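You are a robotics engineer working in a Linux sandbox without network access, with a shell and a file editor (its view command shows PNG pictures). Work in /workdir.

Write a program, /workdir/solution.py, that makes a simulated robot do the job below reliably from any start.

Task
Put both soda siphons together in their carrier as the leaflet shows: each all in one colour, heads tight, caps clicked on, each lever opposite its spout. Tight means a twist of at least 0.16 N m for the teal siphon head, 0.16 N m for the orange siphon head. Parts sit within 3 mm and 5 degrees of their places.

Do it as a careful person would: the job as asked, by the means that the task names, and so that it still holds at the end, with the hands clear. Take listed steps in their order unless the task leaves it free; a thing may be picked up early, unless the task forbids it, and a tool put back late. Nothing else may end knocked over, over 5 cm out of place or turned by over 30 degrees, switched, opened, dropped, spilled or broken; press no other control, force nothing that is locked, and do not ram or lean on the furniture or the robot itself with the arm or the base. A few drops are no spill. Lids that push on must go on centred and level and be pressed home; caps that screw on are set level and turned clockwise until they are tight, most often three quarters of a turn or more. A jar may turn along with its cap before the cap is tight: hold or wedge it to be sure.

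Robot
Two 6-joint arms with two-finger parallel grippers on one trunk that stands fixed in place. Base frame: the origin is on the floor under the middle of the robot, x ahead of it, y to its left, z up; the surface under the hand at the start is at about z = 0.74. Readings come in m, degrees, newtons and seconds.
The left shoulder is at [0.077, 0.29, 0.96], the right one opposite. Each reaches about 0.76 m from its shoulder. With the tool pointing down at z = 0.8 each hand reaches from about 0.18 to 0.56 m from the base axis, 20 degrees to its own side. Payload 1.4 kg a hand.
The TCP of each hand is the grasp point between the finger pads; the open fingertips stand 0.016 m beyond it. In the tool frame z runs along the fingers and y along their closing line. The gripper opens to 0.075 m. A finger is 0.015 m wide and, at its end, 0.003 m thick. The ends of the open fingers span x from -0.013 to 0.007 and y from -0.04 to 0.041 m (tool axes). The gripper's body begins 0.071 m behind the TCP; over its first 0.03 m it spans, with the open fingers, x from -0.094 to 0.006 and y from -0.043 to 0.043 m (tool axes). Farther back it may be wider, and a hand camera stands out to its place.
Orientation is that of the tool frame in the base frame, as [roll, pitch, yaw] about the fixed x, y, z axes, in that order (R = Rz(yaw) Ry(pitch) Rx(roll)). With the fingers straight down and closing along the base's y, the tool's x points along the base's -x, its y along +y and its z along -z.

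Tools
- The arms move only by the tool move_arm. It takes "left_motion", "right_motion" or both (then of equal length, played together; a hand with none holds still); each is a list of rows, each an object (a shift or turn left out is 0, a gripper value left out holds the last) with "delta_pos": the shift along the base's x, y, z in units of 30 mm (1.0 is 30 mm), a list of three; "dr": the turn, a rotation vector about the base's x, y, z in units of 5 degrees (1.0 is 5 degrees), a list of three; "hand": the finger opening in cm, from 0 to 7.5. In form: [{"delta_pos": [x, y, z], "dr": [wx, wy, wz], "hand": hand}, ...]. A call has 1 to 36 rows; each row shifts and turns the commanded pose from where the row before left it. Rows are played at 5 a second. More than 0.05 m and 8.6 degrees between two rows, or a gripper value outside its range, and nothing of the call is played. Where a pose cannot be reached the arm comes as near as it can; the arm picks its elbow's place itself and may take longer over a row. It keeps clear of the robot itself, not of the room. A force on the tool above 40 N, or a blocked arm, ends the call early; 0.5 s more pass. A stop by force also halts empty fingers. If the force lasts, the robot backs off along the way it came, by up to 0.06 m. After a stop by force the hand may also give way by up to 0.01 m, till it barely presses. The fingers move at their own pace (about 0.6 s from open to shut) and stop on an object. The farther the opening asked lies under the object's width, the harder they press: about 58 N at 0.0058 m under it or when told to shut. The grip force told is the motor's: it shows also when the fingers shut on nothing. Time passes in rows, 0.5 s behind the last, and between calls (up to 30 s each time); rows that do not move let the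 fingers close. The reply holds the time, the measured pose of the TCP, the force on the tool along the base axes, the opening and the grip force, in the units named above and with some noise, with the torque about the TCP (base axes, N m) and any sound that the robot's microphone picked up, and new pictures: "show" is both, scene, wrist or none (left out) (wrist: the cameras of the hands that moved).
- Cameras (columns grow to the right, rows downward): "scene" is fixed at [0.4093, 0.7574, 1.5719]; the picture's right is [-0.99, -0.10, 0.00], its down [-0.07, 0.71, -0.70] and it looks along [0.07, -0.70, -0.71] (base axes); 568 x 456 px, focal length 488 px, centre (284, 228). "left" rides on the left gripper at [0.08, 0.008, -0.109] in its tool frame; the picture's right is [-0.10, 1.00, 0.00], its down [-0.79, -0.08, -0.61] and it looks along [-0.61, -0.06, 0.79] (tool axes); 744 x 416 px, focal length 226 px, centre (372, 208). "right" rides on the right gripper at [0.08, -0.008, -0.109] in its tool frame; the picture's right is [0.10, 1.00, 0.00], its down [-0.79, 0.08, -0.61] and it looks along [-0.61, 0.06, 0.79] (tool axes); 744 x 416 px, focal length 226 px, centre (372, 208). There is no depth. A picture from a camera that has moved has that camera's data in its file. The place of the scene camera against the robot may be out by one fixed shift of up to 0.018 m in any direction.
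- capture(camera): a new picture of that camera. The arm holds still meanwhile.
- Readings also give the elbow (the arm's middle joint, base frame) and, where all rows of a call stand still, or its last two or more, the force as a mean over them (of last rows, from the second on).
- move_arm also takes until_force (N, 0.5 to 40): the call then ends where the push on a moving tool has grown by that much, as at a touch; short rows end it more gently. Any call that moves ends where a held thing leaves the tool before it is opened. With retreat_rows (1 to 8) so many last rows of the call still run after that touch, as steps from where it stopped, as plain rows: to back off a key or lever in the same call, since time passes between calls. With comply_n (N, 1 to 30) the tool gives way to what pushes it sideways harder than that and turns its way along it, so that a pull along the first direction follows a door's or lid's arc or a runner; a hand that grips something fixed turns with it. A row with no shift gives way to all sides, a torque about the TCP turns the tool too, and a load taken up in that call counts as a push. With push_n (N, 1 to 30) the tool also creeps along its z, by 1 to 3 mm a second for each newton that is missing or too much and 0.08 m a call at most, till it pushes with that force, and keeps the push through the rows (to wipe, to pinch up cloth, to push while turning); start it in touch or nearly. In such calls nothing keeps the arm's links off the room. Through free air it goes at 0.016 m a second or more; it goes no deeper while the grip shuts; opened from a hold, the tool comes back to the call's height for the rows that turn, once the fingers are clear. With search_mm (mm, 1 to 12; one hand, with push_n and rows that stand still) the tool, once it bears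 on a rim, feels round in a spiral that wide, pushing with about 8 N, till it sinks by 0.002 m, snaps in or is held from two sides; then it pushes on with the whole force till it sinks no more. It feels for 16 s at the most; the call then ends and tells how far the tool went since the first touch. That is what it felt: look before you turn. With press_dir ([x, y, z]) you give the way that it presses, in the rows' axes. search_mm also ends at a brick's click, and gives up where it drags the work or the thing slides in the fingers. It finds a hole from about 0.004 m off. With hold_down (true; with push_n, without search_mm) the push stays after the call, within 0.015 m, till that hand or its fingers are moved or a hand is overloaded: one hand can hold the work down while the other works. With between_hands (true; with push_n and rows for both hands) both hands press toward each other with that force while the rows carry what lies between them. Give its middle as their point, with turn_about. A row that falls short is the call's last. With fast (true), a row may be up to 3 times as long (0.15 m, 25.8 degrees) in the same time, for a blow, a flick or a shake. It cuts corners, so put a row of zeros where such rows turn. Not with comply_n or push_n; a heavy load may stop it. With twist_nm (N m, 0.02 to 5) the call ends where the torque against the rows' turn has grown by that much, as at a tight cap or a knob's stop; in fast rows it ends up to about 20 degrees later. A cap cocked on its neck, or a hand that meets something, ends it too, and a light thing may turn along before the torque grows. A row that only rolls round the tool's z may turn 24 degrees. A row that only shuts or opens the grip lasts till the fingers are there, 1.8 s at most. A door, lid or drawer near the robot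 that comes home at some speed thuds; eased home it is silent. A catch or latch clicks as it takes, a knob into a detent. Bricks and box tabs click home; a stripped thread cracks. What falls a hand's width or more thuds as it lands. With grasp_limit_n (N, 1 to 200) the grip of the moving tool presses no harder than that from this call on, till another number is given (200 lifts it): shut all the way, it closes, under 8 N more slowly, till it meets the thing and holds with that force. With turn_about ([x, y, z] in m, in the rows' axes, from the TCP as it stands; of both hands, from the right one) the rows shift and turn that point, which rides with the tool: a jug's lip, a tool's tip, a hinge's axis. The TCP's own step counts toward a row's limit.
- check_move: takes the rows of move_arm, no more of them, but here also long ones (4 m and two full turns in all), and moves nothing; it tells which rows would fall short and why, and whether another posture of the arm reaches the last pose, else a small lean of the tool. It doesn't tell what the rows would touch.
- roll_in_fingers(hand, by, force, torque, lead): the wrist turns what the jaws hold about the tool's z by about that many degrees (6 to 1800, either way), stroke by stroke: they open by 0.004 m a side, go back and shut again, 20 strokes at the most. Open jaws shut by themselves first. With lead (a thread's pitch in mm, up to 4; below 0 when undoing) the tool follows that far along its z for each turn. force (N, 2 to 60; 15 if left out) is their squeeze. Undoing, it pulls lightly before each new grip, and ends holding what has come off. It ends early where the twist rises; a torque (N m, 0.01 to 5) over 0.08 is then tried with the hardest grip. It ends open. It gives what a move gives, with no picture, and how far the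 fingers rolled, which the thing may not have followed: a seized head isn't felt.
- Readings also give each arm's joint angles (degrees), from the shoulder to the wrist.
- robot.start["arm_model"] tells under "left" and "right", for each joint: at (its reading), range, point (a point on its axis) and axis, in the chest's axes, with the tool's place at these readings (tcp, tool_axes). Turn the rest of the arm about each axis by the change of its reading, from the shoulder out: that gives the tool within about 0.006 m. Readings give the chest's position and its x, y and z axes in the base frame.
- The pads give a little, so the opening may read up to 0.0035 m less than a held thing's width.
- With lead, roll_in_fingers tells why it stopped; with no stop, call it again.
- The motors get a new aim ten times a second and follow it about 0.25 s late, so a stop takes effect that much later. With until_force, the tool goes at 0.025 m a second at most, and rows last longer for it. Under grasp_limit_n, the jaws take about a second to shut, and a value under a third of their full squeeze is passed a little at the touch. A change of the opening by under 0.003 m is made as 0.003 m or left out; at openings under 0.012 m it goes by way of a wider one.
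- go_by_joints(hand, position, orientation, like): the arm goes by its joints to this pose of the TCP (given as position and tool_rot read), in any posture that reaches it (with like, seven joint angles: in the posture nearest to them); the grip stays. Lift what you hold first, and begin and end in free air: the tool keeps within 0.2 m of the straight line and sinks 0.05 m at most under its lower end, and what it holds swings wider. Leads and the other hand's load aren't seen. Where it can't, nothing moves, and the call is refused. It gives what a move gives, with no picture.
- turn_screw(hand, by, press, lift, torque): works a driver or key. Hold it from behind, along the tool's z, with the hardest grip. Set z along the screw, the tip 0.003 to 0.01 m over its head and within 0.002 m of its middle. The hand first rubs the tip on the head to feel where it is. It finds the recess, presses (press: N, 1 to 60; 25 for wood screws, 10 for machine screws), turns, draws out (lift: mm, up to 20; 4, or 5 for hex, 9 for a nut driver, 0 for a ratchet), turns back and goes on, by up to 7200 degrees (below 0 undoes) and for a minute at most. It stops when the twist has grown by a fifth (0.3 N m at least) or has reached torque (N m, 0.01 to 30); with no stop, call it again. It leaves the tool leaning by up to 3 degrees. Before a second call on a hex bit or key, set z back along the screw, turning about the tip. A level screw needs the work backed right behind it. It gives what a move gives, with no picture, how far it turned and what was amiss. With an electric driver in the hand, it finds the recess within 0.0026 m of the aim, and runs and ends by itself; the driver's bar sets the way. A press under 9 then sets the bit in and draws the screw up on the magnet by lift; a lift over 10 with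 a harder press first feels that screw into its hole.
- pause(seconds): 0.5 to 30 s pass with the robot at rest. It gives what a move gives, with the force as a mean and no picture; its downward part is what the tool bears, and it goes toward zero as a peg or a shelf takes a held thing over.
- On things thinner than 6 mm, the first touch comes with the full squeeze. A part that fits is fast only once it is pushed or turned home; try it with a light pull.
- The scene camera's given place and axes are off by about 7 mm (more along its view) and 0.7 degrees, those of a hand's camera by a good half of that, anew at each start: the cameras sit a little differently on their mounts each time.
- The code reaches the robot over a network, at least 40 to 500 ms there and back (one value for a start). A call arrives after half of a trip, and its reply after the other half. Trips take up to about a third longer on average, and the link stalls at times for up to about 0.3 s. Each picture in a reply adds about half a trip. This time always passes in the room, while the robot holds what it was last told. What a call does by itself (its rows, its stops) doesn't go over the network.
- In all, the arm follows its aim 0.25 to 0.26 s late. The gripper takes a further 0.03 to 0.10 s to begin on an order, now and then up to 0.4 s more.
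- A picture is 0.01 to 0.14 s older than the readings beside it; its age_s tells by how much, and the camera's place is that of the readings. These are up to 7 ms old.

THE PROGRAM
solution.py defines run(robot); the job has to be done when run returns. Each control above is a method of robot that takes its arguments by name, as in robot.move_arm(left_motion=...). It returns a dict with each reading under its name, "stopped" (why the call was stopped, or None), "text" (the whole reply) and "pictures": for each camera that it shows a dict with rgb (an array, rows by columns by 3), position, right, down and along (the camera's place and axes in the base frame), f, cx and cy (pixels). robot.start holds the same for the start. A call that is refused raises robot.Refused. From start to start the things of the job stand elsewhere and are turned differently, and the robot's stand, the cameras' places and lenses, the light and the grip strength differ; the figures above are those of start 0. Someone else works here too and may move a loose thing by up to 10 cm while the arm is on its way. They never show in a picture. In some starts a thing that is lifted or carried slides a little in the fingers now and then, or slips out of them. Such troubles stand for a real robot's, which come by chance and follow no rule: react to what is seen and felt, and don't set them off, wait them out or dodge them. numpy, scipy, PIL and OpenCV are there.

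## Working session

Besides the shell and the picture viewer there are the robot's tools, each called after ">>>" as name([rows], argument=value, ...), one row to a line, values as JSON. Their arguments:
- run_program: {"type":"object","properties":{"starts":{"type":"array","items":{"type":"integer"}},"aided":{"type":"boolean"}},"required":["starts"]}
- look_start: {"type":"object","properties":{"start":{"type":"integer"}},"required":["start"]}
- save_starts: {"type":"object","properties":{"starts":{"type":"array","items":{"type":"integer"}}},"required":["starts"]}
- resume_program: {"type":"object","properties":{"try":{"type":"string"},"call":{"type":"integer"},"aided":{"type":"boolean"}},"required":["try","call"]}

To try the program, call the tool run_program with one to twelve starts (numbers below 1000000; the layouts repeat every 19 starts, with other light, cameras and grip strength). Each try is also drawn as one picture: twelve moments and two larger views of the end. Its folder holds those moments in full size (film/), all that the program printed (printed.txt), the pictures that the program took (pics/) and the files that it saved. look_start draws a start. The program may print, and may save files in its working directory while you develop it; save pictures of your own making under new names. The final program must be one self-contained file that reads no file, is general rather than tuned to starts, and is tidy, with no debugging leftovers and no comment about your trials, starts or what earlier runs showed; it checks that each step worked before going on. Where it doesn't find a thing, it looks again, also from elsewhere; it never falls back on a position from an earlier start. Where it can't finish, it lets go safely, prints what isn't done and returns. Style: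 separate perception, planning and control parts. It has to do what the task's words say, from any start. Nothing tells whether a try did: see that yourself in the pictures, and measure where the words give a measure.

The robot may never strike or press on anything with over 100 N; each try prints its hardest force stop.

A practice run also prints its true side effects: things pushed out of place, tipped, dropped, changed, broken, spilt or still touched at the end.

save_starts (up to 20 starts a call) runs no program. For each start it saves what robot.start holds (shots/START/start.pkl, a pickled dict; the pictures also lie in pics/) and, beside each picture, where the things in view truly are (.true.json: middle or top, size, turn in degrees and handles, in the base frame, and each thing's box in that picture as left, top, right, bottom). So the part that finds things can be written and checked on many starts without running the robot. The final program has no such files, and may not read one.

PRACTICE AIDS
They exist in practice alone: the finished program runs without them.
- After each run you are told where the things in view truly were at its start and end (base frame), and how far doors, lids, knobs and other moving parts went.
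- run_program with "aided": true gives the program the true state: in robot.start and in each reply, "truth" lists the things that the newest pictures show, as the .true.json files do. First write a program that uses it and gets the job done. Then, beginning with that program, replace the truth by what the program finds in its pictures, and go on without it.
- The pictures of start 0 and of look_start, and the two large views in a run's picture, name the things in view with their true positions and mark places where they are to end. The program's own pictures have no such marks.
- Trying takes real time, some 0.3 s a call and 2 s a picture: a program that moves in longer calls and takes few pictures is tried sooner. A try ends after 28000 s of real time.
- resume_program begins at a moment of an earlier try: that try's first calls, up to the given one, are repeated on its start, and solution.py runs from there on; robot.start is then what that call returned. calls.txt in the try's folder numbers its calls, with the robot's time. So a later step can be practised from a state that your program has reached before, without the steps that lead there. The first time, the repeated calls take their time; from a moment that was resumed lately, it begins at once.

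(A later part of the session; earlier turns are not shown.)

```bash
cd /workdir && cat src/world.py
```

```text
# ======================================================================================
# Perception: the joint estimate
# ======================================================================================

class Belief:
    """Small corrections x to all frames and to the arms' readings, with their joint covariance P."""

    def __init__(self):
        self.x, self.P = np.zeros(0), np.zeros((0, 0))

    def add(self, spreads, means=0.0):
        slot = slice(len(self.x), len(self.x) + len(spreads))
        self.x, self.P = np.append(self.x, np.zeros(len(spreads)) + means), np.pad(self.P, (0, len(spreads)))
        self.P[slot, slot] = np.diag(np.square(spreads))
        return slot

    def weigh(self, prior, J, info, pull):
        """One Gauss-Newton step from `prior` with evidence on J x. Returns the covariance that would follow."""
        PJ = self.P @ J.T
        gain = np.linalg.solve((np.eye(len(J)) + info @ J @ PJ).T, PJ.T).T
        self.x = prior + gain @ (pull + info @ J @ (self.x - prior))
        P = self.P - gain @ info @ PJ.T
        return (P + P.T) / 2

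    def observe(self, J, miss, spread):
        info = np.diag(1 / np.square(spread))
        self.P = self.weigh(self.x, J, info, info @ miss)

    def rewrite(self, slot, rows):
        """The corrections in a slot become the given mix of all the old ones."""
        self.P[slot] = rows @ self.P
        self.P[:, slot] = self.P @ rows.T


def six(shifts, turns):
    return np.r_[np.broadcast_to(shifts, 3), np.broadcast_to(turns, 3)]


class Frame:
    """A pose that is known only roughly, and rides on a parent frame or on the base."""

    def __init__(self, belief, local=np.eye(4), spread=np.zeros(6), parent=None):
        self.belief, self.local, self.parent = belief, local, parent
        self.slot = belief.add(spread)

    @property
    def T(self):
        own = self.local @ displacement(self.belief.x[self.slot])
        return own if self.parent is None else self.parent.T @ own

    def jacobian(self):
        """The frame's twist in the base frame for each unit of the belief's corrections."""
        J = np.zeros((6, len(self.belief.x))) if self.parent is None else self.parent.jacobian()
        J[:, self.slot] += adjoint(self.T)
        return J

    def against(self, other, point):
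        """The same for a point of this frame, less that of another frame."""
        return adjoint(pose(-point)) @ (self.jacobian() - (0 if other is None else other.jacobian()))

    def doubt(self, other, point):
        """The spread of the frame's pose against another frame, along the base's axes."""
        J = self.against(other, point)
        return np.sqrt(abs(((J @ self.belief.P) * J).sum(1)))

    def put(self, T, parent=None):
        """Gives the frame a new mean pose and parent; what is known of its error stays."""
        self.parent, self.local = parent, T if parent is None else inverse(parent.T) @ T
        self.belief.x[self.slot] = 0

    def take_over(self, frame, parent=None):
        """Takes a frame's present pose and error, and from now on rides on `parent`."""
        J = frame.against(parent, np.zeros(3))
        self.put(frame.T, parent)
        self.belief.rewrite(self.slot, adjoint(inverse(self.T)) @ J)

    def rides_on(self, other):
        return self.parent is not None and (self.parent is other or self.parent.rides_on(other))


class Thing(Frame):
    """A part or fixture. Its play is how it can shift and turn unseen: along the base's axes, or a holding tool's."""
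    SLIDES, LOOSE, SNUG = six((MM, MM, 0), (0, 0, 1.5 * DEG)), six(MM, 2 * DEG), six((0.2 * MM, 0.2 * MM, 0.05 * MM), 0.1 * DEG)
    IN_GRIP = six((MM, 0.15 * MM, MM), (0.5 * DEG, 2 * DEG, 0.5 * DEG))

    def __init__(self, belief, kind, colour):
        super().__init__(belief)
        self.kind, self.colour, self.shape = kind, colour, part_shape(kind, colour)
        self.name, self.play = f'{colour} {kind}', self.SLIDES
        self.found = False  # its pose is known
        self.missed = False  # the last good look didn't show it there
        self.upset = False  # it may rest in an unusual way
        self.firm = False  # it was last taken with a hold that will do for fitting it
        self.berths = []  # the holes that it may have dropped into: each a thing, and a pose on that

    @property
    def middle(self):
        return carry(self.T, self.shape.middle)

    @property
    def lean(self):
        return angle_between(self.T[:3, 2], UP)

    def attach(self, parent, play):
        """From now on the thing rides on another frame, or on the base."""
        self.take_over(self, parent)
        self.play = play

    def reset(self, T, spread, play, parent=None, camera=None):
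        """Starts afresh with the thing at T. If a camera saw it there on the table, it shares that camera's error."""
        self.put(T, parent)
        J = np.zeros((6, len(self.belief.x)))
        if camera is not None:
            ray, seen = T[:3, 3] - camera.T[:3, 3], camera.against(None, T[:3, 3])
            J[:3], J[5] = seen[:3] - np.outer(ray / min(ray[2], -0.3 * norm(ray)), seen[2]), seen[5]
            J[2] = 0
        self.belief.rewrite(self.slot, adjoint(pose(R=T[:3, :3].T)) @ J)
        self.loosen(spread)
        self.found, self.missed, self.play = True, False, play

    def loosen(self, spread, pivot=None):
        """Adds to the error, along the axes of the pose `pivot` and about its origin. Spin is tracked only on the table."""
        A = adjoint(inverse(self.T) @ (pose(self.middle) if pivot is None else pivot))
        A[5] *= self.kind not in ROUND and self.parent is None
        self.belief.P[self.slot, self.slot] += (A * np.square(spread)) @ A.T

    def shake(self, amount=1.0):
        """Allows for so much of its play."""
        self.loosen(amount * self.play, self.parent.T if isinstance(self.parent, Hand) else None)

    def lose(self):
        self.attach(None, self.SLIDES)
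        self.found, self.upset = False, True

    def supports(self):
        """The things under this one, from the top down."""
        return [self.parent, *self.parent.supports()] if isinstance(self.parent, Thing) else []

    def expect(self, T, spread, frame=None):
        """Takes as evidence that the thing lies at T, a pose that rides on `frame`."""
        self.belief.observe(self.against(frame, T[:3, 3]), mismatch(self.T, T), spread)


class Hand(Frame):
    """Where a tool truly is: the readings, with offsets, give and backlash in the joints, and some wobble."""
    WOBBLE, BACKLASH = six(0.5 * MM, 0.1 * DEG), 0.15 * DEG
    # For each joint: a fixed offset, give under the arm's weight, slack taken up by weight, and by the last move.
    TYPICAL = np.array([[0, 0, 0, 0, 0, 0], [0, .05, .1, .2, .3, 0], [0, 0, 0, 0, .08, .16], [-.14, -.06, -.02, -.02, -.06, -.06]]) * DEG
    SPREADS = np.array([[1, 1, 1.5, 2.5, 2.5, 2.5], [0, .03, .08, .2, .3, 0], [0, 0, 0, .1, .05, .05], [.05] * 6]) * DEG
    JOINT_SIGNS = {'left': (-1, 1, 1, 1, 1, 1), 'right': (1, 1, 1, 1, -1, -1)}

    def __init__(self, belief, side, reply):
        self.side, self.name = side, f'{side} hand'
        self.foot = Frame(belief, pose(FEET[side]), six(8 * MM, DEG))
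        self.errors = belief.add(self.SPREADS.ravel(), self.TYPICAL.ravel())
        self.belief, self.parent, self.slot = belief, self.foot, belief.add(self.WOBBLE)
        self.gap, self.last_way = reply[f'{side}_finger_gap'], np.zeros(6)
        self.take(self.joints_in(reply))
        read = pose(FEET[side]) @ forward(self.reading)
        self.camera = Frame(belief, inverse(read) @ camera_pose(reply['pictures'][side]), six((3 * MM, 3 * MM, 5 * MM), 0.4 * DEG), self)
        self.fingers = [Finger(self, sign) for sign in FINGERS]
        belief.observe(self.against(None, read[:3, 3])[:3], np.zeros(3), np.full(3, 8 * MM))

    def joints_in(self, reply):
        """The joint readings, refined by the reading of the tool's pose."""
        q = (np.delete(reply[f'{self.side}_joint angles'], 2) - (0, 0, 0, 0, 90, 0)) * self.JOINT_SIGNS[self.side] * DEG
        R = Rotation.from_euler('xyz', reply[f'{self.side}_tool_rot'], degrees=True).as_matrix()
        T, frames = pose(np.subtract(reply[f'{self.side}_position'], FEET[self.side]), R), joint_frames(q)
        weights = six(DEG / MM, 1)
        J = joint_twists(frames, T[:3, 3]) * weights[:, None]
        return q + np.linalg.solve(J.T @ J + np.eye(6), J.T @ (weights * mismatch(frames[6], T)))

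    def causes_at(self, q):
        torques = weight_torques(q)
        return np.array([np.ones(6), torques, np.tanh(torques / 0.05), self.last_way])

    def take(self, reading):
        self.reading, self.causes = reading, self.causes_at(reading)

    def offsets(self, causes):
        return (causes * self.belief.x[self.errors].reshape(4, 6)).sum(0)

    def follow(self, reply, path=None):
        """Takes in new readings, after a move along `path` or after holding still."""
        self.gap, reading = reply[f'{self.side}_finger_gap'], self.joints_in(reply)
        travel = abs(reading - self.reading).max()
        if path is None and travel < 0.15 * DEG:
            return
        q = self.reading
        for later in [] if path is None else path:
            later = np.where(abs(later - reading) > DEG, later, q)
            self.last_way, q = np.clip(self.last_way + (later - q) / self.BACKLASH, -1, 1), later
        self.last_way = np.clip(self.last_way + (reading - q) / self.BACKLASH, -1, 1)
        self.take(reading)
        self.forget_wobble(0.96 * math.exp(-travel / (8 * DEG)))

    def forget_wobble(self, kept):
        self.belief.x[self.slot] *= kept
        self.belief.rewrite(self.slot, kept * np.eye(len(self.belief.x))[self.slot])
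        self.belief.P[self.slot, self.slot] += (1 - kept ** 2) * np.diag(self.WOBBLE ** 2)

    @property
    def joints(self):
        return self.reading + self.offsets(self.causes)

    @property
    def local(self):
        return forward(self.joints)

    def frames(self, readings):
        """The true frames of the joints and the tool at other readings."""
        return self.foot.T @ joint_frames(readings + self.offsets(self.causes))

    def readings_for(self, tools):
        """The readings at which the tool truly is at these poses, or NaN."""
        return joints_for(inverse(self.foot.T) @ tools @ displacement(-self.belief.x[self.slot])) - self.offsets(self.causes)

    def jacobian(self):
        J = super().jacobian()
        J[:, self.errors] += np.tile(joint_twists(self.frames(self.reading), np.zeros(3)), 4) * self.causes.ravel()
        return J

    def bodies(self, reading=None):
        """The arm's own (shape, pose, margin), as it may hide things or be in the way."""
        frames = self.frames(self.reading if reading is None else reading)
        T = frames[6] @ displacement(self.belief.x[self.slot])
        return ([(shape, T @ shift(y=sign * self.gap / 2), 1.5 * MM) for sign, shape in FINGERS.items()]
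                + [(PALM, T, 3 * MM), (CAMERA_BODY, T, 3 * MM)] + [(shape, frames[joint], 8 * MM) for joint, shape in LINKS])


class Finger:
    """An empty finger, whose outline tells how the camera sits on the hand."""

    def __init__(self, hand, sign):
        self.hand, self.sign, self.shape, self.jacobian = hand, sign, FINGERS[sign], hand.jacobian

    @property
    def T(self):
        return self.hand.T @ shift(y=self.sign * self.hand.gap / 2)


class Sighting:
    """What one view tells of one thing."""
    POINT_NOISE, EDGE_BIAS, SHAPE_ERROR = 0.3, 0.2, six(0.12 * MM, 0.15 * DEG)

    def __init__(self, view, thing):
        self.view, self.thing = view, thing
        self.outline = outline = Outline(view, thing.shape, thing.T)
        self.foreshortened = False  # a tube's swing between the fingers hardly shows in their own camera
        if isinstance(thing, Thing) and thing.parent is not None:
            outline.keep(outline.colours != 'steel')
            self.foreshortened = thing.kind == 'tube' and thing.parent.name == f'{view.name} hand'
        if isinstance(thing, Finger) and len(outline):
            backdrop = sample(view.light, outline.across(np.array([10.0])))[:, 0]
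            outline.keep(outline.rim & (outline.local[:, 2] > -0.044) & (backdrop > 110))

    def seek(self, P, narrowing):
        """Looks for the outline as far off as it may be. Returns the widest reach, in pixels."""
        outline, T = self.outline, self.thing.T
        outline.pixels = self.view.project(carry(T, outline.local))[0]
        self.J = self.thing.jacobian() - self.view.camera.jacobian()
        slopes = outline.slopes(self.view, T)[1]
        spreads = np.sqrt(abs(((slopes @ (self.J @ P @ self.J.T)) * slopes).sum(1)))
        self.reach = np.clip(np.minimum(3 * spreads + 1, 18) * narrowing, 1.8, None)
        self.offsets, self.clear = outline.seek_edge(self.view, self.reach)
        wide = (self.reach > 5) & ~np.isin(outline.colours, GREYS)
        if wide.any():
            offsets, clear = outline.seek_colour(self.view, self.reach)
            self.offsets[wide], self.clear[wide] = offsets[wide], clear[wide]
        return self.reach.max()

    def evidence(self, sharpness):
        """Information on the thing's twist against the camera, and the pull on it, less what may be bias."""
        T = self.thing.T
        moved, slopes = self.outline.slopes(self.view, T)
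        self.misses = self.offsets - moved
        weights = self.clear / (1 + (self.misses * sharpness / self.reach) ** 2) ** 2
        weights *= min(1, self.outline.spacing / 4) / (self.POINT_NOISE * np.maximum(1, self.reach / 3)) ** 2
        A = np.column_stack([slopes, self.outline.rim])
        bias = np.diag([0] * 6 + [self.EDGE_BIAS])
        bias[:6, :6] = adjoint(pose(carry(T, self.outline.local.mean(0)))) * self.SHAPE_ERROR
        if self.foreshortened:
            bias = np.column_stack([bias, np.append(adjoint(self.thing.parent.T)[:, 4] * 10 * DEG, 0)])
        info, pull = A.T @ (A * weights[:, None]), A.T @ (weights * self.misses)
        lessen = np.linalg.inv(np.eye(7) + info @ bias @ bias.T)
        return (lessen @ info)[:6, :6], (lessen @ pull)[:6]

    def judge(self):
        """How long the visible rim is, and how much of it has the right colour inside and an edge on it."""
        outline = self.outline
        main = outline.rim & (outline.colours != 'steel')
        self.length = main.sum() * outline.spacing
        inside = outline.within(self.view, np.array([-3.5, -1.5, 0.5])).max(1) > 0.4
        self.coloured = inside[main].mean() if main.any() else 0
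        depths = self.view.project(carry(self.thing.T, outline.local))[1]
        self.edged = ((self.clear > 0.1) & (abs(self.misses) < 0.6 + 0.3 * MM * self.view.f / depths))[main].mean() if main.any() else 0
        self.telling = self.length > 45
        self.agrees = self.coloured > 0.55 and self.edged > 0.3
        self.proves = self.agrees and self.length > 20 and (self.edged > 0.5 or outline.colours[0] not in GREYS)


class World:
    """All that is believed about the things and the hands, and the latest views of them."""
    MEMORY = 14

    def __init__(self, reply):
        self.belief = belief = Belief()
        self.hands = {side: Hand(belief, side, reply) for side in FEET}
        self.cameras = {side: hand.camera for side, hand in self.hands.items()}
        self.cameras['scene'] = Frame(belief, camera_pose(reply['pictures']['scene']), six(14 * MM, 0.6 * DEG))
        self.balances = {name: grey_balance(reply['pictures'][name]) for name in self.cameras}
        self.clock, self.chance = reply['clock'], np.random.default_rng(0)
        self.table_edge = -0.47  # the y of the table's right edge, behind which stands a wall; near till it is seen
        self.views, self.spare_frames = [], [Frame(belief) for _ in range(self.MEMORY)]
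        self.leaflet, self.carrier, self.stand = (Thing(belief, *pair) for pair in
                                                  (('leaflet', 'paper'), ('carrier', 'wood'), ('stand', 'brown')))
        self.bottles, self.heads, self.caps = ([Thing(belief, kind, colour) for colour in ('teal', 'orange')]
                                               for kind in ('bottle', 'head', 'cap'))
        self.seals, self.pins, self.tubes = ([Thing(belief, *pair) for _ in range(2)] for pair in
                                             (('seal', 'red'), ('pin', 'brass'), ('tube', 'white')))
        self.things = [self.leaflet, self.carrier, *self.bottles, self.stand, *self.tubes, *self.heads, *self.caps,
                       *self.seals, *self.pins]
        for tube, sign in zip(self.tubes, (1, -1)):
            tube.berths.append((self.stand, shift(sign * STAND_HOLE, 0, STAND_FLOOR)))
        self.first_guess = belief.x.copy(), belief.P.copy()

    def known(self):
        return [thing for thing in self.things if thing.found and all(support.found for support in thing.supports())]

    def other(self, hand):
        return next(other for other in self.hands.values() if other is not hand)

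    def load_of(self, hand):
        return next((thing for thing in self.known() if thing.parent is hand), None)

    def loads(self):
        return [thing for thing in self.known() if isinstance(thing.parent, Hand)]

    def view_of(self, name, picture):
        return View(name, picture, self.cameras[name], self.balances[name])

    def robot_bodies(self, view):
        if view.robot_cover is not None:
            return view.robot_bodies
        return [body for side, hand in self.hands.items() for body in hand.bodies()
                if side != view.name or body[0] in (PALM, *FINGERS.values())]

    def remember(self, view):
        """Notes with a view where the camera and the robot were, so that it can be searched later."""
        frame = self.spare_frames.pop() if self.spare_frames else self.views.pop(0).camera
        frame.take_over(view.camera)
        view.camera, view.T, view.robot_bodies = frame, frame.T, self.robot_bodies(view)
        view.hands = {hand: (hand.reading, hand.causes, hand.gap) for hand in self.hands.values()}
        view.robot_cover = np.zeros(view.size[::-1], np.uint8)
        for shape, T, _ in view.robot_bodies:
            view.paint(view.robot_cover, shape.solids, T)
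        self.views.append(view)

    def sightings(self, view, things):
        sightings = [Sighting(view, thing) for thing in things]
        bodies = [(thing.shape, thing.T, MM) for thing in self.known()] + self.robot_bodies(view)
        if any(isinstance(thing, Finger) for thing in things):
            bodies = [(shape, T, 0) for shape, T, _ in bodies]
        drop_hidden(view, [sighting.outline for sighting in sightings], bodies)
        return [sighting for sighting in sightings if len(sighting.outline) > 5]

    def fit(self, view, things, prior=None):
        """Moves the belief till the outlines of the things lie on the picture's edges."""
        belief = self.belief
        prior = belief.x.copy() if prior is None else prior
        narrowing, reach, sightings = 1.0, math.inf, []
        while reach > 1.8:
            view.T = view.camera.T
            if reach > 4:
                sightings = self.sightings(view, things)
            if not sightings:
                return {}
            reach = max(sighting.seek(belief.P, narrowing) for sighting in sightings)
            narrowing *= 0.55
            J = np.vstack([sighting.J for sighting in sightings])
            for sharpness in (1.5, 2.5, 3):
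                infos, pulls = zip(*(sighting.evidence(sharpness) for sighting in sightings))
                P = belief.weigh(prior, J, block_diag(*infos), np.concatenate(pulls))
                view.T = view.camera.T
        belief.P = P
        for sighting in sightings:
            sighting.judge()
        return {sighting.thing: sighting for sighting in sightings}

    def aim(self, view, things):
        """Fits a camera whose direction is still rough: first tries turns of it for the best overlap of colours."""
        prior = self.belief.x.copy()
        steps = np.arange(-10, 10.1, 1.25) * DEG
        turns = np.array(list(itertools.product(steps, steps, steps[::4] * 0.8)))
        scores = np.zeros(len(turns))
        view.T = view.camera.T
        for thing in things:
            points = carry(thing.T, thing.shape.skin[::len(thing.shape.skin) // 60])
            seen = carry(pose(R=Rotation.from_rotvec(-turns).as_matrix()) @ inverse(view.T), points)
            pixels = view.centre + view.f * seen[..., :2] / np.maximum(seen[..., 2:], 1e-3)
            blurred = cv2.GaussianBlur(view.masks[thing.colour], (0, 0), 2)
            scores += (sample(blurred, pixels) / 255 * view.shows(pixels, seen[..., 2])).sum(1) * (thing.colour not in GREYS)
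        best = turns[np.argmax(scores - 0.03 * (norm(turns, axis=1) / DEG) ** 2)]
        info = np.eye(3) / (0.3 * DEG) ** 2
        self.belief.weigh(prior, view.camera.jacobian()[3:], info, info @ view.T[:3, :3] @ best)
        return self.fit(view, things, prior)

    def track(self, view):
        """Fits a view. A thing that fits badly may have shifted; one that isn't there is left out and marked as missed."""
        belief = self.belief
        things = [thing for thing in self.known() if thing is not self.leaflet]
        fit = self.aim if view.camera.doubt(self.cameras['scene'], view.T[:3, 3])[3:].max() > DEG else self.fit
        x, P = belief.x.copy(), belief.P.copy()

        def attempt(shifted, absent):
            belief.x, belief.P = x.copy(), P.copy()
            for thing in shifted:
                thing.shake(5)
            return fit(view, [thing for thing in things if thing not in absent])

        first = attempt([], [])
        doubtful = [thing for thing, sighting in first.items() if sighting.telling and sighting.edged < 0.65]
        second = attempt(doubtful, []) if doubtful else {}
        shifted = [thing for thing in doubtful if thing in second and second[thing].edged > max(first[thing].edged + 0.2, 0.55)]
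        best = {thing: second[thing] if thing in shifted else first[thing] for thing in first}
        absent = [thing for thing, sighting in best.items() if not sighting.agrees]
        for thing, sighting in best.items():
            if sighting.telling:
                by_edges = thing.parent is None or thing.colour in GREYS and not thing.supports()
                thing.missed = not sighting.agrees if by_edges else sighting.coloured < 0.45
        return attempt(shifted, absent) if doubtful or absent else first

    def take_in(self, view, with_fingers=False):
        if with_fingers and view.name in self.hands:
            self.fit(view, self.hands[view.name].fingers)
        sightings = self.track(view)
        self.remember(view)
        return sightings

    def go_over(self):
        """Fits the latest views anew, starting from the present estimate, so that no early mistake lingers in it."""
        belief, views, (x, P) = self.belief, self.views, self.first_guess
        self.views, self.spare_frames = [], self.spare_frames + [view.camera for view in views]
        belief.P, pull = P.copy(), np.linalg.pinv(P) @ (x - belief.x)
        for thing in self.known():
            thing.shake(8)
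        for view in views:
            for hand, state in view.hands.items():
                hand.reading, hand.causes, hand.gap = state
                hand.forget_wobble(0)
            view.camera, view.robot_cover = self.cameras[view.name], None
            self.take_in(view, with_fingers=True)
        belief.x += belief.P @ pull
```

```bash
cd /workdir && sed -n 400,432p src/job.py; cat src/debug.py; cat l.py; ls runs | grep ^034
```

```text
    def line_up(self, hand, joint, observer):
        """Holds the part square to its base, a little above the hole."""
        arm, height = self.arms[hand], joint.depth + 0.012
        arm.glide(joint.tool(height))
        for _ in range(2):
            self.look_at_joint(hand, joint, observer)
            turned = abs(joint.offset()[3:]).max()
            arm.trim(joint.tool(height), six((2 * MM, 2 * MM, 4 * MM), 1.2 * DEG), joint.part.T[:3, 3], pulses=8)
            if turned < 5 * DEG:
                break
        arm.glide(joint.tool(joint.depth + 0.006), step=0.004)

    def enter(self, hand, joint, observer):
        """Aims the part at its hole along the arc that the shoulder alone will give, then lowers it along that arc."""
        arm, part = self.arms[hand], joint.part
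        tolerance = six((joint.aim, joint.aim, 1.5 * MM), (2.2 * DEG, 2.2 * DEG, 1.3 * DEG if part.kind == 'cap' else 5 * DEG))
        for looks in range(6):
            arc = joint_twists(hand.frames(hand.reading), joint.seat(joint.depth)[:3, 3])[:3, 1]
            start, axes = pose(-unit(arc) * 3.5 * MM) @ joint.tool(joint.depth), along(np.zeros(3), arc)[:3, :3]
            if looks and abs(arm.error(start, part.T[:3, 3], tolerance, axes)[0]).max() < 1.2 + 0.2 * looks:
                break
            arm.trim(start, tolerance, part.T[:3, 3], axes, pulses=14)
            self.look_at_joint(hand, joint, observer)
        kicks = arm.kicks
        for _ in range(8):
            left = joint.offset()[2] - (joint.depth - 0.005)
            if left < 0.7 * MM:
                break
            arm.pulse(np.eye(6)[1] * min(left, 0.003) / norm(arc))
        arm.kicks = kicks  # kicks that met the base teach nothing about the joints
        if joint.depth > 0.015 or part.kind == 'cap':
            self.look_at_joint(hand, joint, observer)
# ---- development only
import pickle, time, traceback, sys, os, json
np.set_printoptions(precision=2, suppress=True, linewidth=200)
DEV = json.load(open('/workdir/dev.json'))
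class Log:
    f = open('log.txt', 'w', buffering=1); data = open('log.pkl', 'wb'); calls = 0; clock = 0; depth = 0; worker = None; looks = 0; t0 = time.time()
def note(*a): print(f'{Log.calls:4d} {Log.clock:6.1f} ' + '  ' * Log.depth + ' '.join(str(x) for x in a), file=Log.f)
def record(*a): pickle.dump((Log.calls, *a), Log.data); Log.data.flush()
def mmdeg(v): return np.array2string(np.asarray(v) / six(MM, DEG), precision=1, floatmode='fixed')
def snapshot(k):
    w = k.world; frames = [w.cameras['scene'], *w.things, *w.hands.values()]
    return dict(x=w.belief.x.copy(), P=w.belief.P.copy(), balances=w.balances, edge=w.table_edge,
                things=[dict(local=t.local, parent=None if t.parent is None else frames.index(t.parent), found=t.found, missed=t.missed, upset=t.upset, firm=t.firm, play=t.play) for t in w.things],
                steps=[(st.tries, {n: v for n, v in st.action.args[0].__dict__.items() if not isinstance(v, (Thing, Joint))}, w.things.index(getattr(st.action.args[0], 'part', w.carrier))) for st in getattr(k, 'all_steps', [])],
                cams={n: c.local for n, c in w.cameras.items()},
                hands={s: dict(reading=h.reading, causes=h.causes, gap=h.gap, last_way=h.last_way) for s, h in w.hands.items()},
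                arms={h.side: {n: np.copy(v) if isinstance(v, np.ndarray) else v for n, v in a.__dict__.items() if n not in ('robot', 'world', 'hand')} for h, a in k.arms.items()})
def restore(k, s):
    w = k.world; frames = [w.cameras['scene'], *w.things, *w.hands.values()]
    w.belief.x, w.belief.P, w.balances = s['x'].copy(), s['P'].copy(), s['balances']
    w.table_edge = s.get('edge', -0.7)
    for t, d in zip(w.things, s['things']):
        t.__dict__.update(d); t.parent = None if d['parent'] is None else frames[d['parent']]
    for n, c in w.cameras.items(): c.local = s['cams'][n]
    for st, (tries, d, i) in zip(k.steps() if s.get('steps') else [], s.get('steps', [])):
        st.tries = tries; st.action.args[0].__dict__.update(d)
        if hasattr(st.action.args[0], 'part'): st.action.args[0].part = w.things[i]
    for n, h in w.hands.items():
        h.__dict__.update(s['hands'][n]); k.arms[h].__dict__.update({a: b for a, b in s['arms'][n].items() if a != 'burden' and not (a in ('leads', 'kicks') and abs(b).max() < 0.2)})
def records(run):
    f = open(f'/workdir/runs/{run}/log.pkl', 'rb')
    while True:
        try: yield pickle.load(f)
        except Exception: return
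class Spy:
    def __init__(s, robot): s.robot, s.start, s.Refused, s.truth = robot, robot.start, robot.Refused, None
    def __getattr__(s, name):
        def call(**k):
            if time.time() - Log.t0 > float(DEV.get('cap', 7000)) or time.process_time() > 900: note('TIMECAP'); raise SystemExit
            out = getattr(s.robot, name)(**k)
            Log.calls += 1; Log.clock = out.get('clock', Log.clock); s.truth = out.get('truth', s.truth)
            extra = [l for l in out['text'].split('\n') if l and not l.startswith(('left_', 'right_', 'chest', 'clock', 'left joints', 'right joints', 'stops so far'))]
            extra = [l for l in extra if not l.startswith('truth')]
            if extra and name != 'capture': note('  TEXT', extra)
            record('call', name, k, {n: v for n, v in out.items() if n != 'pictures'})
            return out
        return call
def traced(cls, name, say=lambda *a, **k: '', after=None):
    f = getattr(cls, name)
    def g(*a, **k):
        s = say(*a, **k)
        if s is not None: note(name, s)
        Log.depth += s is not None
        try: r = f(*a, **k)
        except Setback as e:
            if not hasattr(e, 'told'): e.told = 1; note('SETBACK', e)
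            raise
        finally: Log.depth -= s is not None
        if after: after(r, *a, **k)
        return r
    setattr(cls, name, g)
def legsay(k, part, leg): return f'{part.name} {leg.hand.side} lean {math.degrees(math.acos(-leg.grasp[2, 2])):.0f} at {leg.place[:3, 3]} q {np.round(leg.hand.readings_for(leg.tool) / DEG)}'
_view_of = World.view_of
def view_of(w, name, picture):
    v = _view_of(w, name, picture); v.picture = picture; return v
World.view_of = view_of
_track = World.track
def track(w, view):
    before = snapshot(Log.worker); c0 = view.camera.T; T0 = {t: inverse(c0) @ t.T for t in w.known()}
    r = _track(w, view)
    record('look', view.name, before, w.belief.x.copy(), {**view.picture, 'rgb': cv2.imencode('.png', view.picture['rgb'])[1]})
    c1 = view.camera.T
    jump = lambda t: norm(carry(T0[t], t.shape.middle) - carry(inverse(c1), t.middle)) / MM
    note('look', view.name, 'cam', '%.1fmm %.2fdeg' % (norm(c1[:3, 3] - c0[:3, 3]) / MM, norm(rotation_vector(c1 @ inverse(c0))) / DEG),
         ' '.join(f'{t.colour[0]}{t.kind}:{s.length:.0f}/{10 * min(s.coloured, .94):.0f}{10 * min(s.edged, .94):.0f}' + (f'^{jump(t):.1f}' if jump(t) > 1 else '') for t, s in r.items() if s.length > 25),
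         *[f'MISSED:{t.name}' for t in w.known() if t.missed])
    return r
World.track = track
_run, _pulse = Arm.run, Arm.pulse
def run_(a, path, *x, **k):
    q0 = a.hand.reading; leads = a.leads.copy(); _run(a, path, *x, **k)
    record('run', a.hand.side, q0, path, a.hand.reading, leads, a.burden[2])
    note('run', a.hand.side, len(path), 'rows miss', np.round((a.hand.reading - path[-1]) / DEG, 1), mmdeg(mismatch(forward(path[-1]), forward(a.hand.reading))))
def pulse_(a, turns):
    q0 = a.hand.reading; kicks = a.kicks.copy(); _pulse(a, turns)
    record('pulse', a.hand.side, q0, turns, a.hand.reading, kicks, a.leads.copy(), a.burden[2])
    if DEV.get('pulses'): note('pulse', turns / DEG, '->', (a.hand.reading - q0) / DEG)
Arm.run, Arm.pulse = run_, pulse_
_trim = Arm.trim
def trim_(a, tool, tolerance, point=None, axes=np.eye(3), **k):
    n = Log.calls; held = np.zeros(3) if point is None else carry(inverse(a.hand.T), point)
    e = lambda: mmdeg(a.error(tool, carry(a.hand.T, held), tolerance, axes)[0] * tolerance)
    e0 = e(); r = _trim(a, tool, tolerance, point, axes, **k); note('trim', Log.calls - n, 'calls', e0, '->', e(), r); return r
Arm.trim = trim_
traced(Arm, 'fingers', lambda *a, **k: None, lambda r, a, *x, **k: note('fingers', x, f'{a.hand.gap / MM:.1f}'))
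traced(Handler, 'take', legsay); traced(Handler, 'set_down', legsay); traced(Handler, 'recover'); traced(Handler, 'draw_in'); traced(Handler, 'put_aside'); traced(Handler, 'take_anyhow', lambda k, p: p.name)
traced(Scout, 'shows_in', lambda k, p, s, *a: f'{p.name} in {s.name}', lambda r, *a: note('shows', r))
traced(Scout, 'search', lambda k, t: t.name); traced(Scout, 'park', lambda k, h: h.side); traced(Scout, 'survey', after=lambda r, k: compare(k))
traced(Scout, 'watch', lambda k, h, *a, **kw: h.side, lambda r, k, h, p, **kw: note('watching', r, 'from', (h.camera.T[:3, 3] - p.mean(0)) / MM))
traced(Finder, 'candidates', lambda *a: None, lambda r, f, t, *a: note('find', t.name, [f'{a:.2f}/{math.degrees(angle_between(T[:3, 2], UP)):.0f}' for T, a, v in r], r[0][0][:3, 3] if r else None))
traced(Finder, 'streaks', lambda *a: None, lambda r, f, t, *a: note('streaks', f'{r[0][1]:.2f}', carry(r[0][0], t.shape.middle)))
traced(Finder, 'trial', lambda *a: None, lambda r, f, t, T, v: note('trial', f'{r:.2f}', T[:3, 2]))
traced(Fitter, 'look_at_joint', lambda *a: None, lambda r, k, h, j, *a: note('OFFSET', mmdeg(j.offset()), '+-', mmdeg(j.part.doubt(j.base, j.part.T[:3, 3]))))
traced(Fitter, 'line_up', lambda k, h, j, *a: f'{h.side} q {np.round(h.reading / DEG)}')
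traced(Fitter, 'enter', lambda *a: '', lambda r, k, h, j, *a: note('entered', mmdeg(j.offset())))
traced(Fitter, 'push_home', lambda *a: '', lambda r, k, h, j, *a: note('home', mmdeg(j.offset())))
traced(Fitter, 'confirm', lambda *a: '', lambda r, k, j, *a: note('confirmed', r, mmdeg(j.offset()), [(t['centre'], t['tilt'], t['yaw'], t['foot_top_z'][0]) for t in k.robot.truth or [] if t['name'].endswith(j.part.kind) and norm(np.array(t['centre'][:2]) - j.part.T[:2, 3]) < 0.045]))
traced(Assembler, 'stroke', lambda *a, **kw: None, lambda r, k, t, s, angle, push, **kw: note('STROKE', f'{angle / DEG:.0f} push {push} Mz {r:.2f} turned {t.turned / DEG:.0f} height {t.height() / MM:.1f} spin {heading(t.head.T[:2, 0]) / DEG:.0f}', yaws(k, t.head.colour)))
traced(Assembler, 'sweep_for', lambda *a: None, lambda s, *a: note('sweep', s.hand.side, s.first / DEG, s.last / DEG))
_check_spin = Scout.check_spin
def check_spin(k, t, n, **kw):
    T = t.T; r = _check_spin(k, t, n, **kw); d = heading((inverse(T) @ t.T)[:2, 0]) / DEG
    note('RESPUN', t.name, round(d, 1), 'now', round((heading(t.T[:2, 0]) / DEG + 270) % 360 - 180, 1), r, yaws(k, t.colour))
    return r
Scout.check_spin = check_spin
def yaws(k, colour): return [(t['name'].split()[-1], t['yaw'], t['foot_top_z'][0]) for t in k.robot.truth or [] if t['name'].startswith(colour)]
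def compare(k): note('FOUND', f'edge {k.world.table_edge:.3f} vs {k.world.carrier.T[1, 3] - 0.64:.3f}', *[f'{t.colour[0]}{t.kind}' + (np.array2string(t.middle[:2], precision=3) if t.found else '??') for t in k.world.things])
_steps = Assembler.steps
def steps_(k):
    if not hasattr(k, 'all_steps'): k.all_steps = _steps(k)
    return k.all_steps
Assembler.steps = steps_
_attempt = Assembler.attempt
def attempt_(k, action, recovering):
    f = getattr(action, 'func', action); a = getattr(action, 'args', ()); what = a and (getattr(a[0], 'part', None) or a[0].head)
    name = f.__name__ + (' ' + what.name if what else '')
    if f.__name__ == 'g': name = 'survey'
    if name in ('survey', 'clear_the_way') and DEV.get('resume'): return True
    record('step', name, snapshot(k)); note('STEP', name)
    if DEV.get('stop') and DEV['stop'].replace('_', ' ') in name: raise SystemExit
    def action(action=action):
        try: action()
        except ValueError: note('VALUEERROR', traceback.format_exc()); raise
    Log.depth = 1; r = _attempt(k, action, recovering); Log.depth = 0; Log.last = name
    Log.setbacks = getattr(Log, 'setbacks', 0) + (not r)
    if Log.setbacks >= int(DEV.get('setbacks', 99)): raise SystemExit
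    return r
Assembler.attempt = attempt_
START = os.getcwd().split('start')[-1]
def wanted(option, kind): return f'{START}:{kind}' in DEV.get(option, '').split(',')
_take = Handler.take
def take_(k, part, leg):
    _take(k, part, leg)
    if part.parent not in k.arms: return
    if wanted('spin', part.kind) and not hasattr(Log, 'spun'):
        Log.spun = True; note('SPINNING'); part.put(part.T @ turn('z', 14 * DEG), part.parent)
    if wanted('drop', part.kind) and not hasattr(Log, 'dropped' + part.kind):
        setattr(Log, 'dropped' + part.kind, 1); arm, hand = k.arms[leg.hand], leg.hand; gap = arm.grip_gap; note('DROPPING', part.name)
        if part.kind == 'tube': arm.glide(shift(-0.02, 0.09 * np.sign(hand.T[1, 3] - k.world.carrier.T[1, 3])) @ hand.T)
        else: arm.glide(shift(z=0.03) @ hand.T)
        arm.fingers(hand.gap + 0.01); arm.fingers(0, 20); arm.grip_gap = gap; arm.check_grip()
Handler.take = take_
_init = Scout.__init__
def init_(k, robot):
    Log.worker = k; _init(k, robot)
Scout.__init__ = init_
def resumed(robot):
    """The assembler as it was at that call of that run."""
    name, call = DEV['resume'].split(':'); call = int(call); start = snap = None
    for r in records(name):
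        if r[1] == 'start': start = r[2]
        if r[0] <= call and r[1] in ('look', 'step', 'mark'): snap = r[3] if r[1] == 'look' else r[-1]; at = r[0]
    now, robot.start = robot.start, start; record('start', start)
    k = Assembler(robot); restore(k, snap); Log.calls, Log.clock = call, now['clock']; robot.truth = now.get('truth')
    note('RESUMED', name, call, 'snapshot of', at, [np.round((h.joints_in(now) - h.reading) / DEG, 1) for h in k.arms])
    return k
def mark(k, label=''): note('MARK', label); record('mark', label, snapshot(k))
def truth(k, *names):
    for t in k.robot.truth or []:
        if any(n in t['name'] for n in names): note('TRUTH', t['name'], t['centre'], 'yaw', t['yaw'], 'tilt', t['tilt'], t['foot_top_z'], {n: v for n, v in t.items() if n not in ('name', 'centre', 'yaw', 'tilt', 'foot_top_z', 'size')})
_main = run
def run(robot):
    t0 = time.time(); robot = Spy(robot); note('BEGIN', time.strftime('%X'), os.getcwd(), 'layout', int(START) % 19 if START.isdigit() else START)
    try:
        if DEV.get('resume'): k = resumed(robot)
        else: record('start', robot.start); k = None
        if DEV.get('script'): exec(open('/workdir/' + DEV['script']).read(), globals()); script(k or Assembler(robot))
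        elif k: k.work()
        else: _main(robot)
    except SystemExit: pass
    except Exception:
        s = traceback.format_exc(); note(s); print(s[-200:])
    note('END', time.strftime('%X'))
    print(f'{getattr(Log, "last", 0)}: {Log.calls} calls, {Log.clock:.0f} s, real {time.time() - t0:.0f} s, cpu {time.process_time():.0f} s, {__import__("resource").getrusage(0).ru_maxrss // 1024} MB')
"""l.py run first last [width] [regex]: log lines, compact"""
import sys,glob,re
f=sorted(glob.glob(f'/workdir/runs/{sys.argv[1]}*'))[0]+'/log.txt';W=int(sys.argv[4]) if len(sys.argv)>4 else 150
for l in open(f):
    m=re.match(r'\s*(\d+)\s+([\d.]+) +(.*)',l)
    if m and int(sys.argv[2])<=int(m[1])<=int(sys.argv[3]) and (len(sys.argv)<6 or re.search(sys.argv[5],m[3])):
        t=re.sub(r'\s+',' ',m[3]).replace('[ ','[').replace('-0.0','0').replace('0.0 ','0 ')
        t=re.sub(r'^run (\w)\w+ (\d+) rows miss \[.*?\]',r'run \1 \2',t);t=re.sub(r'^look (\w)\w+ cam',r'look \1',t)
        print(m[1],t[:W])
034_start192
034_start193
034_start194
034_start195
034_start198
034_start200
034_start202
034_start203
034_start204
034_start206
034_start207
034_start208
```

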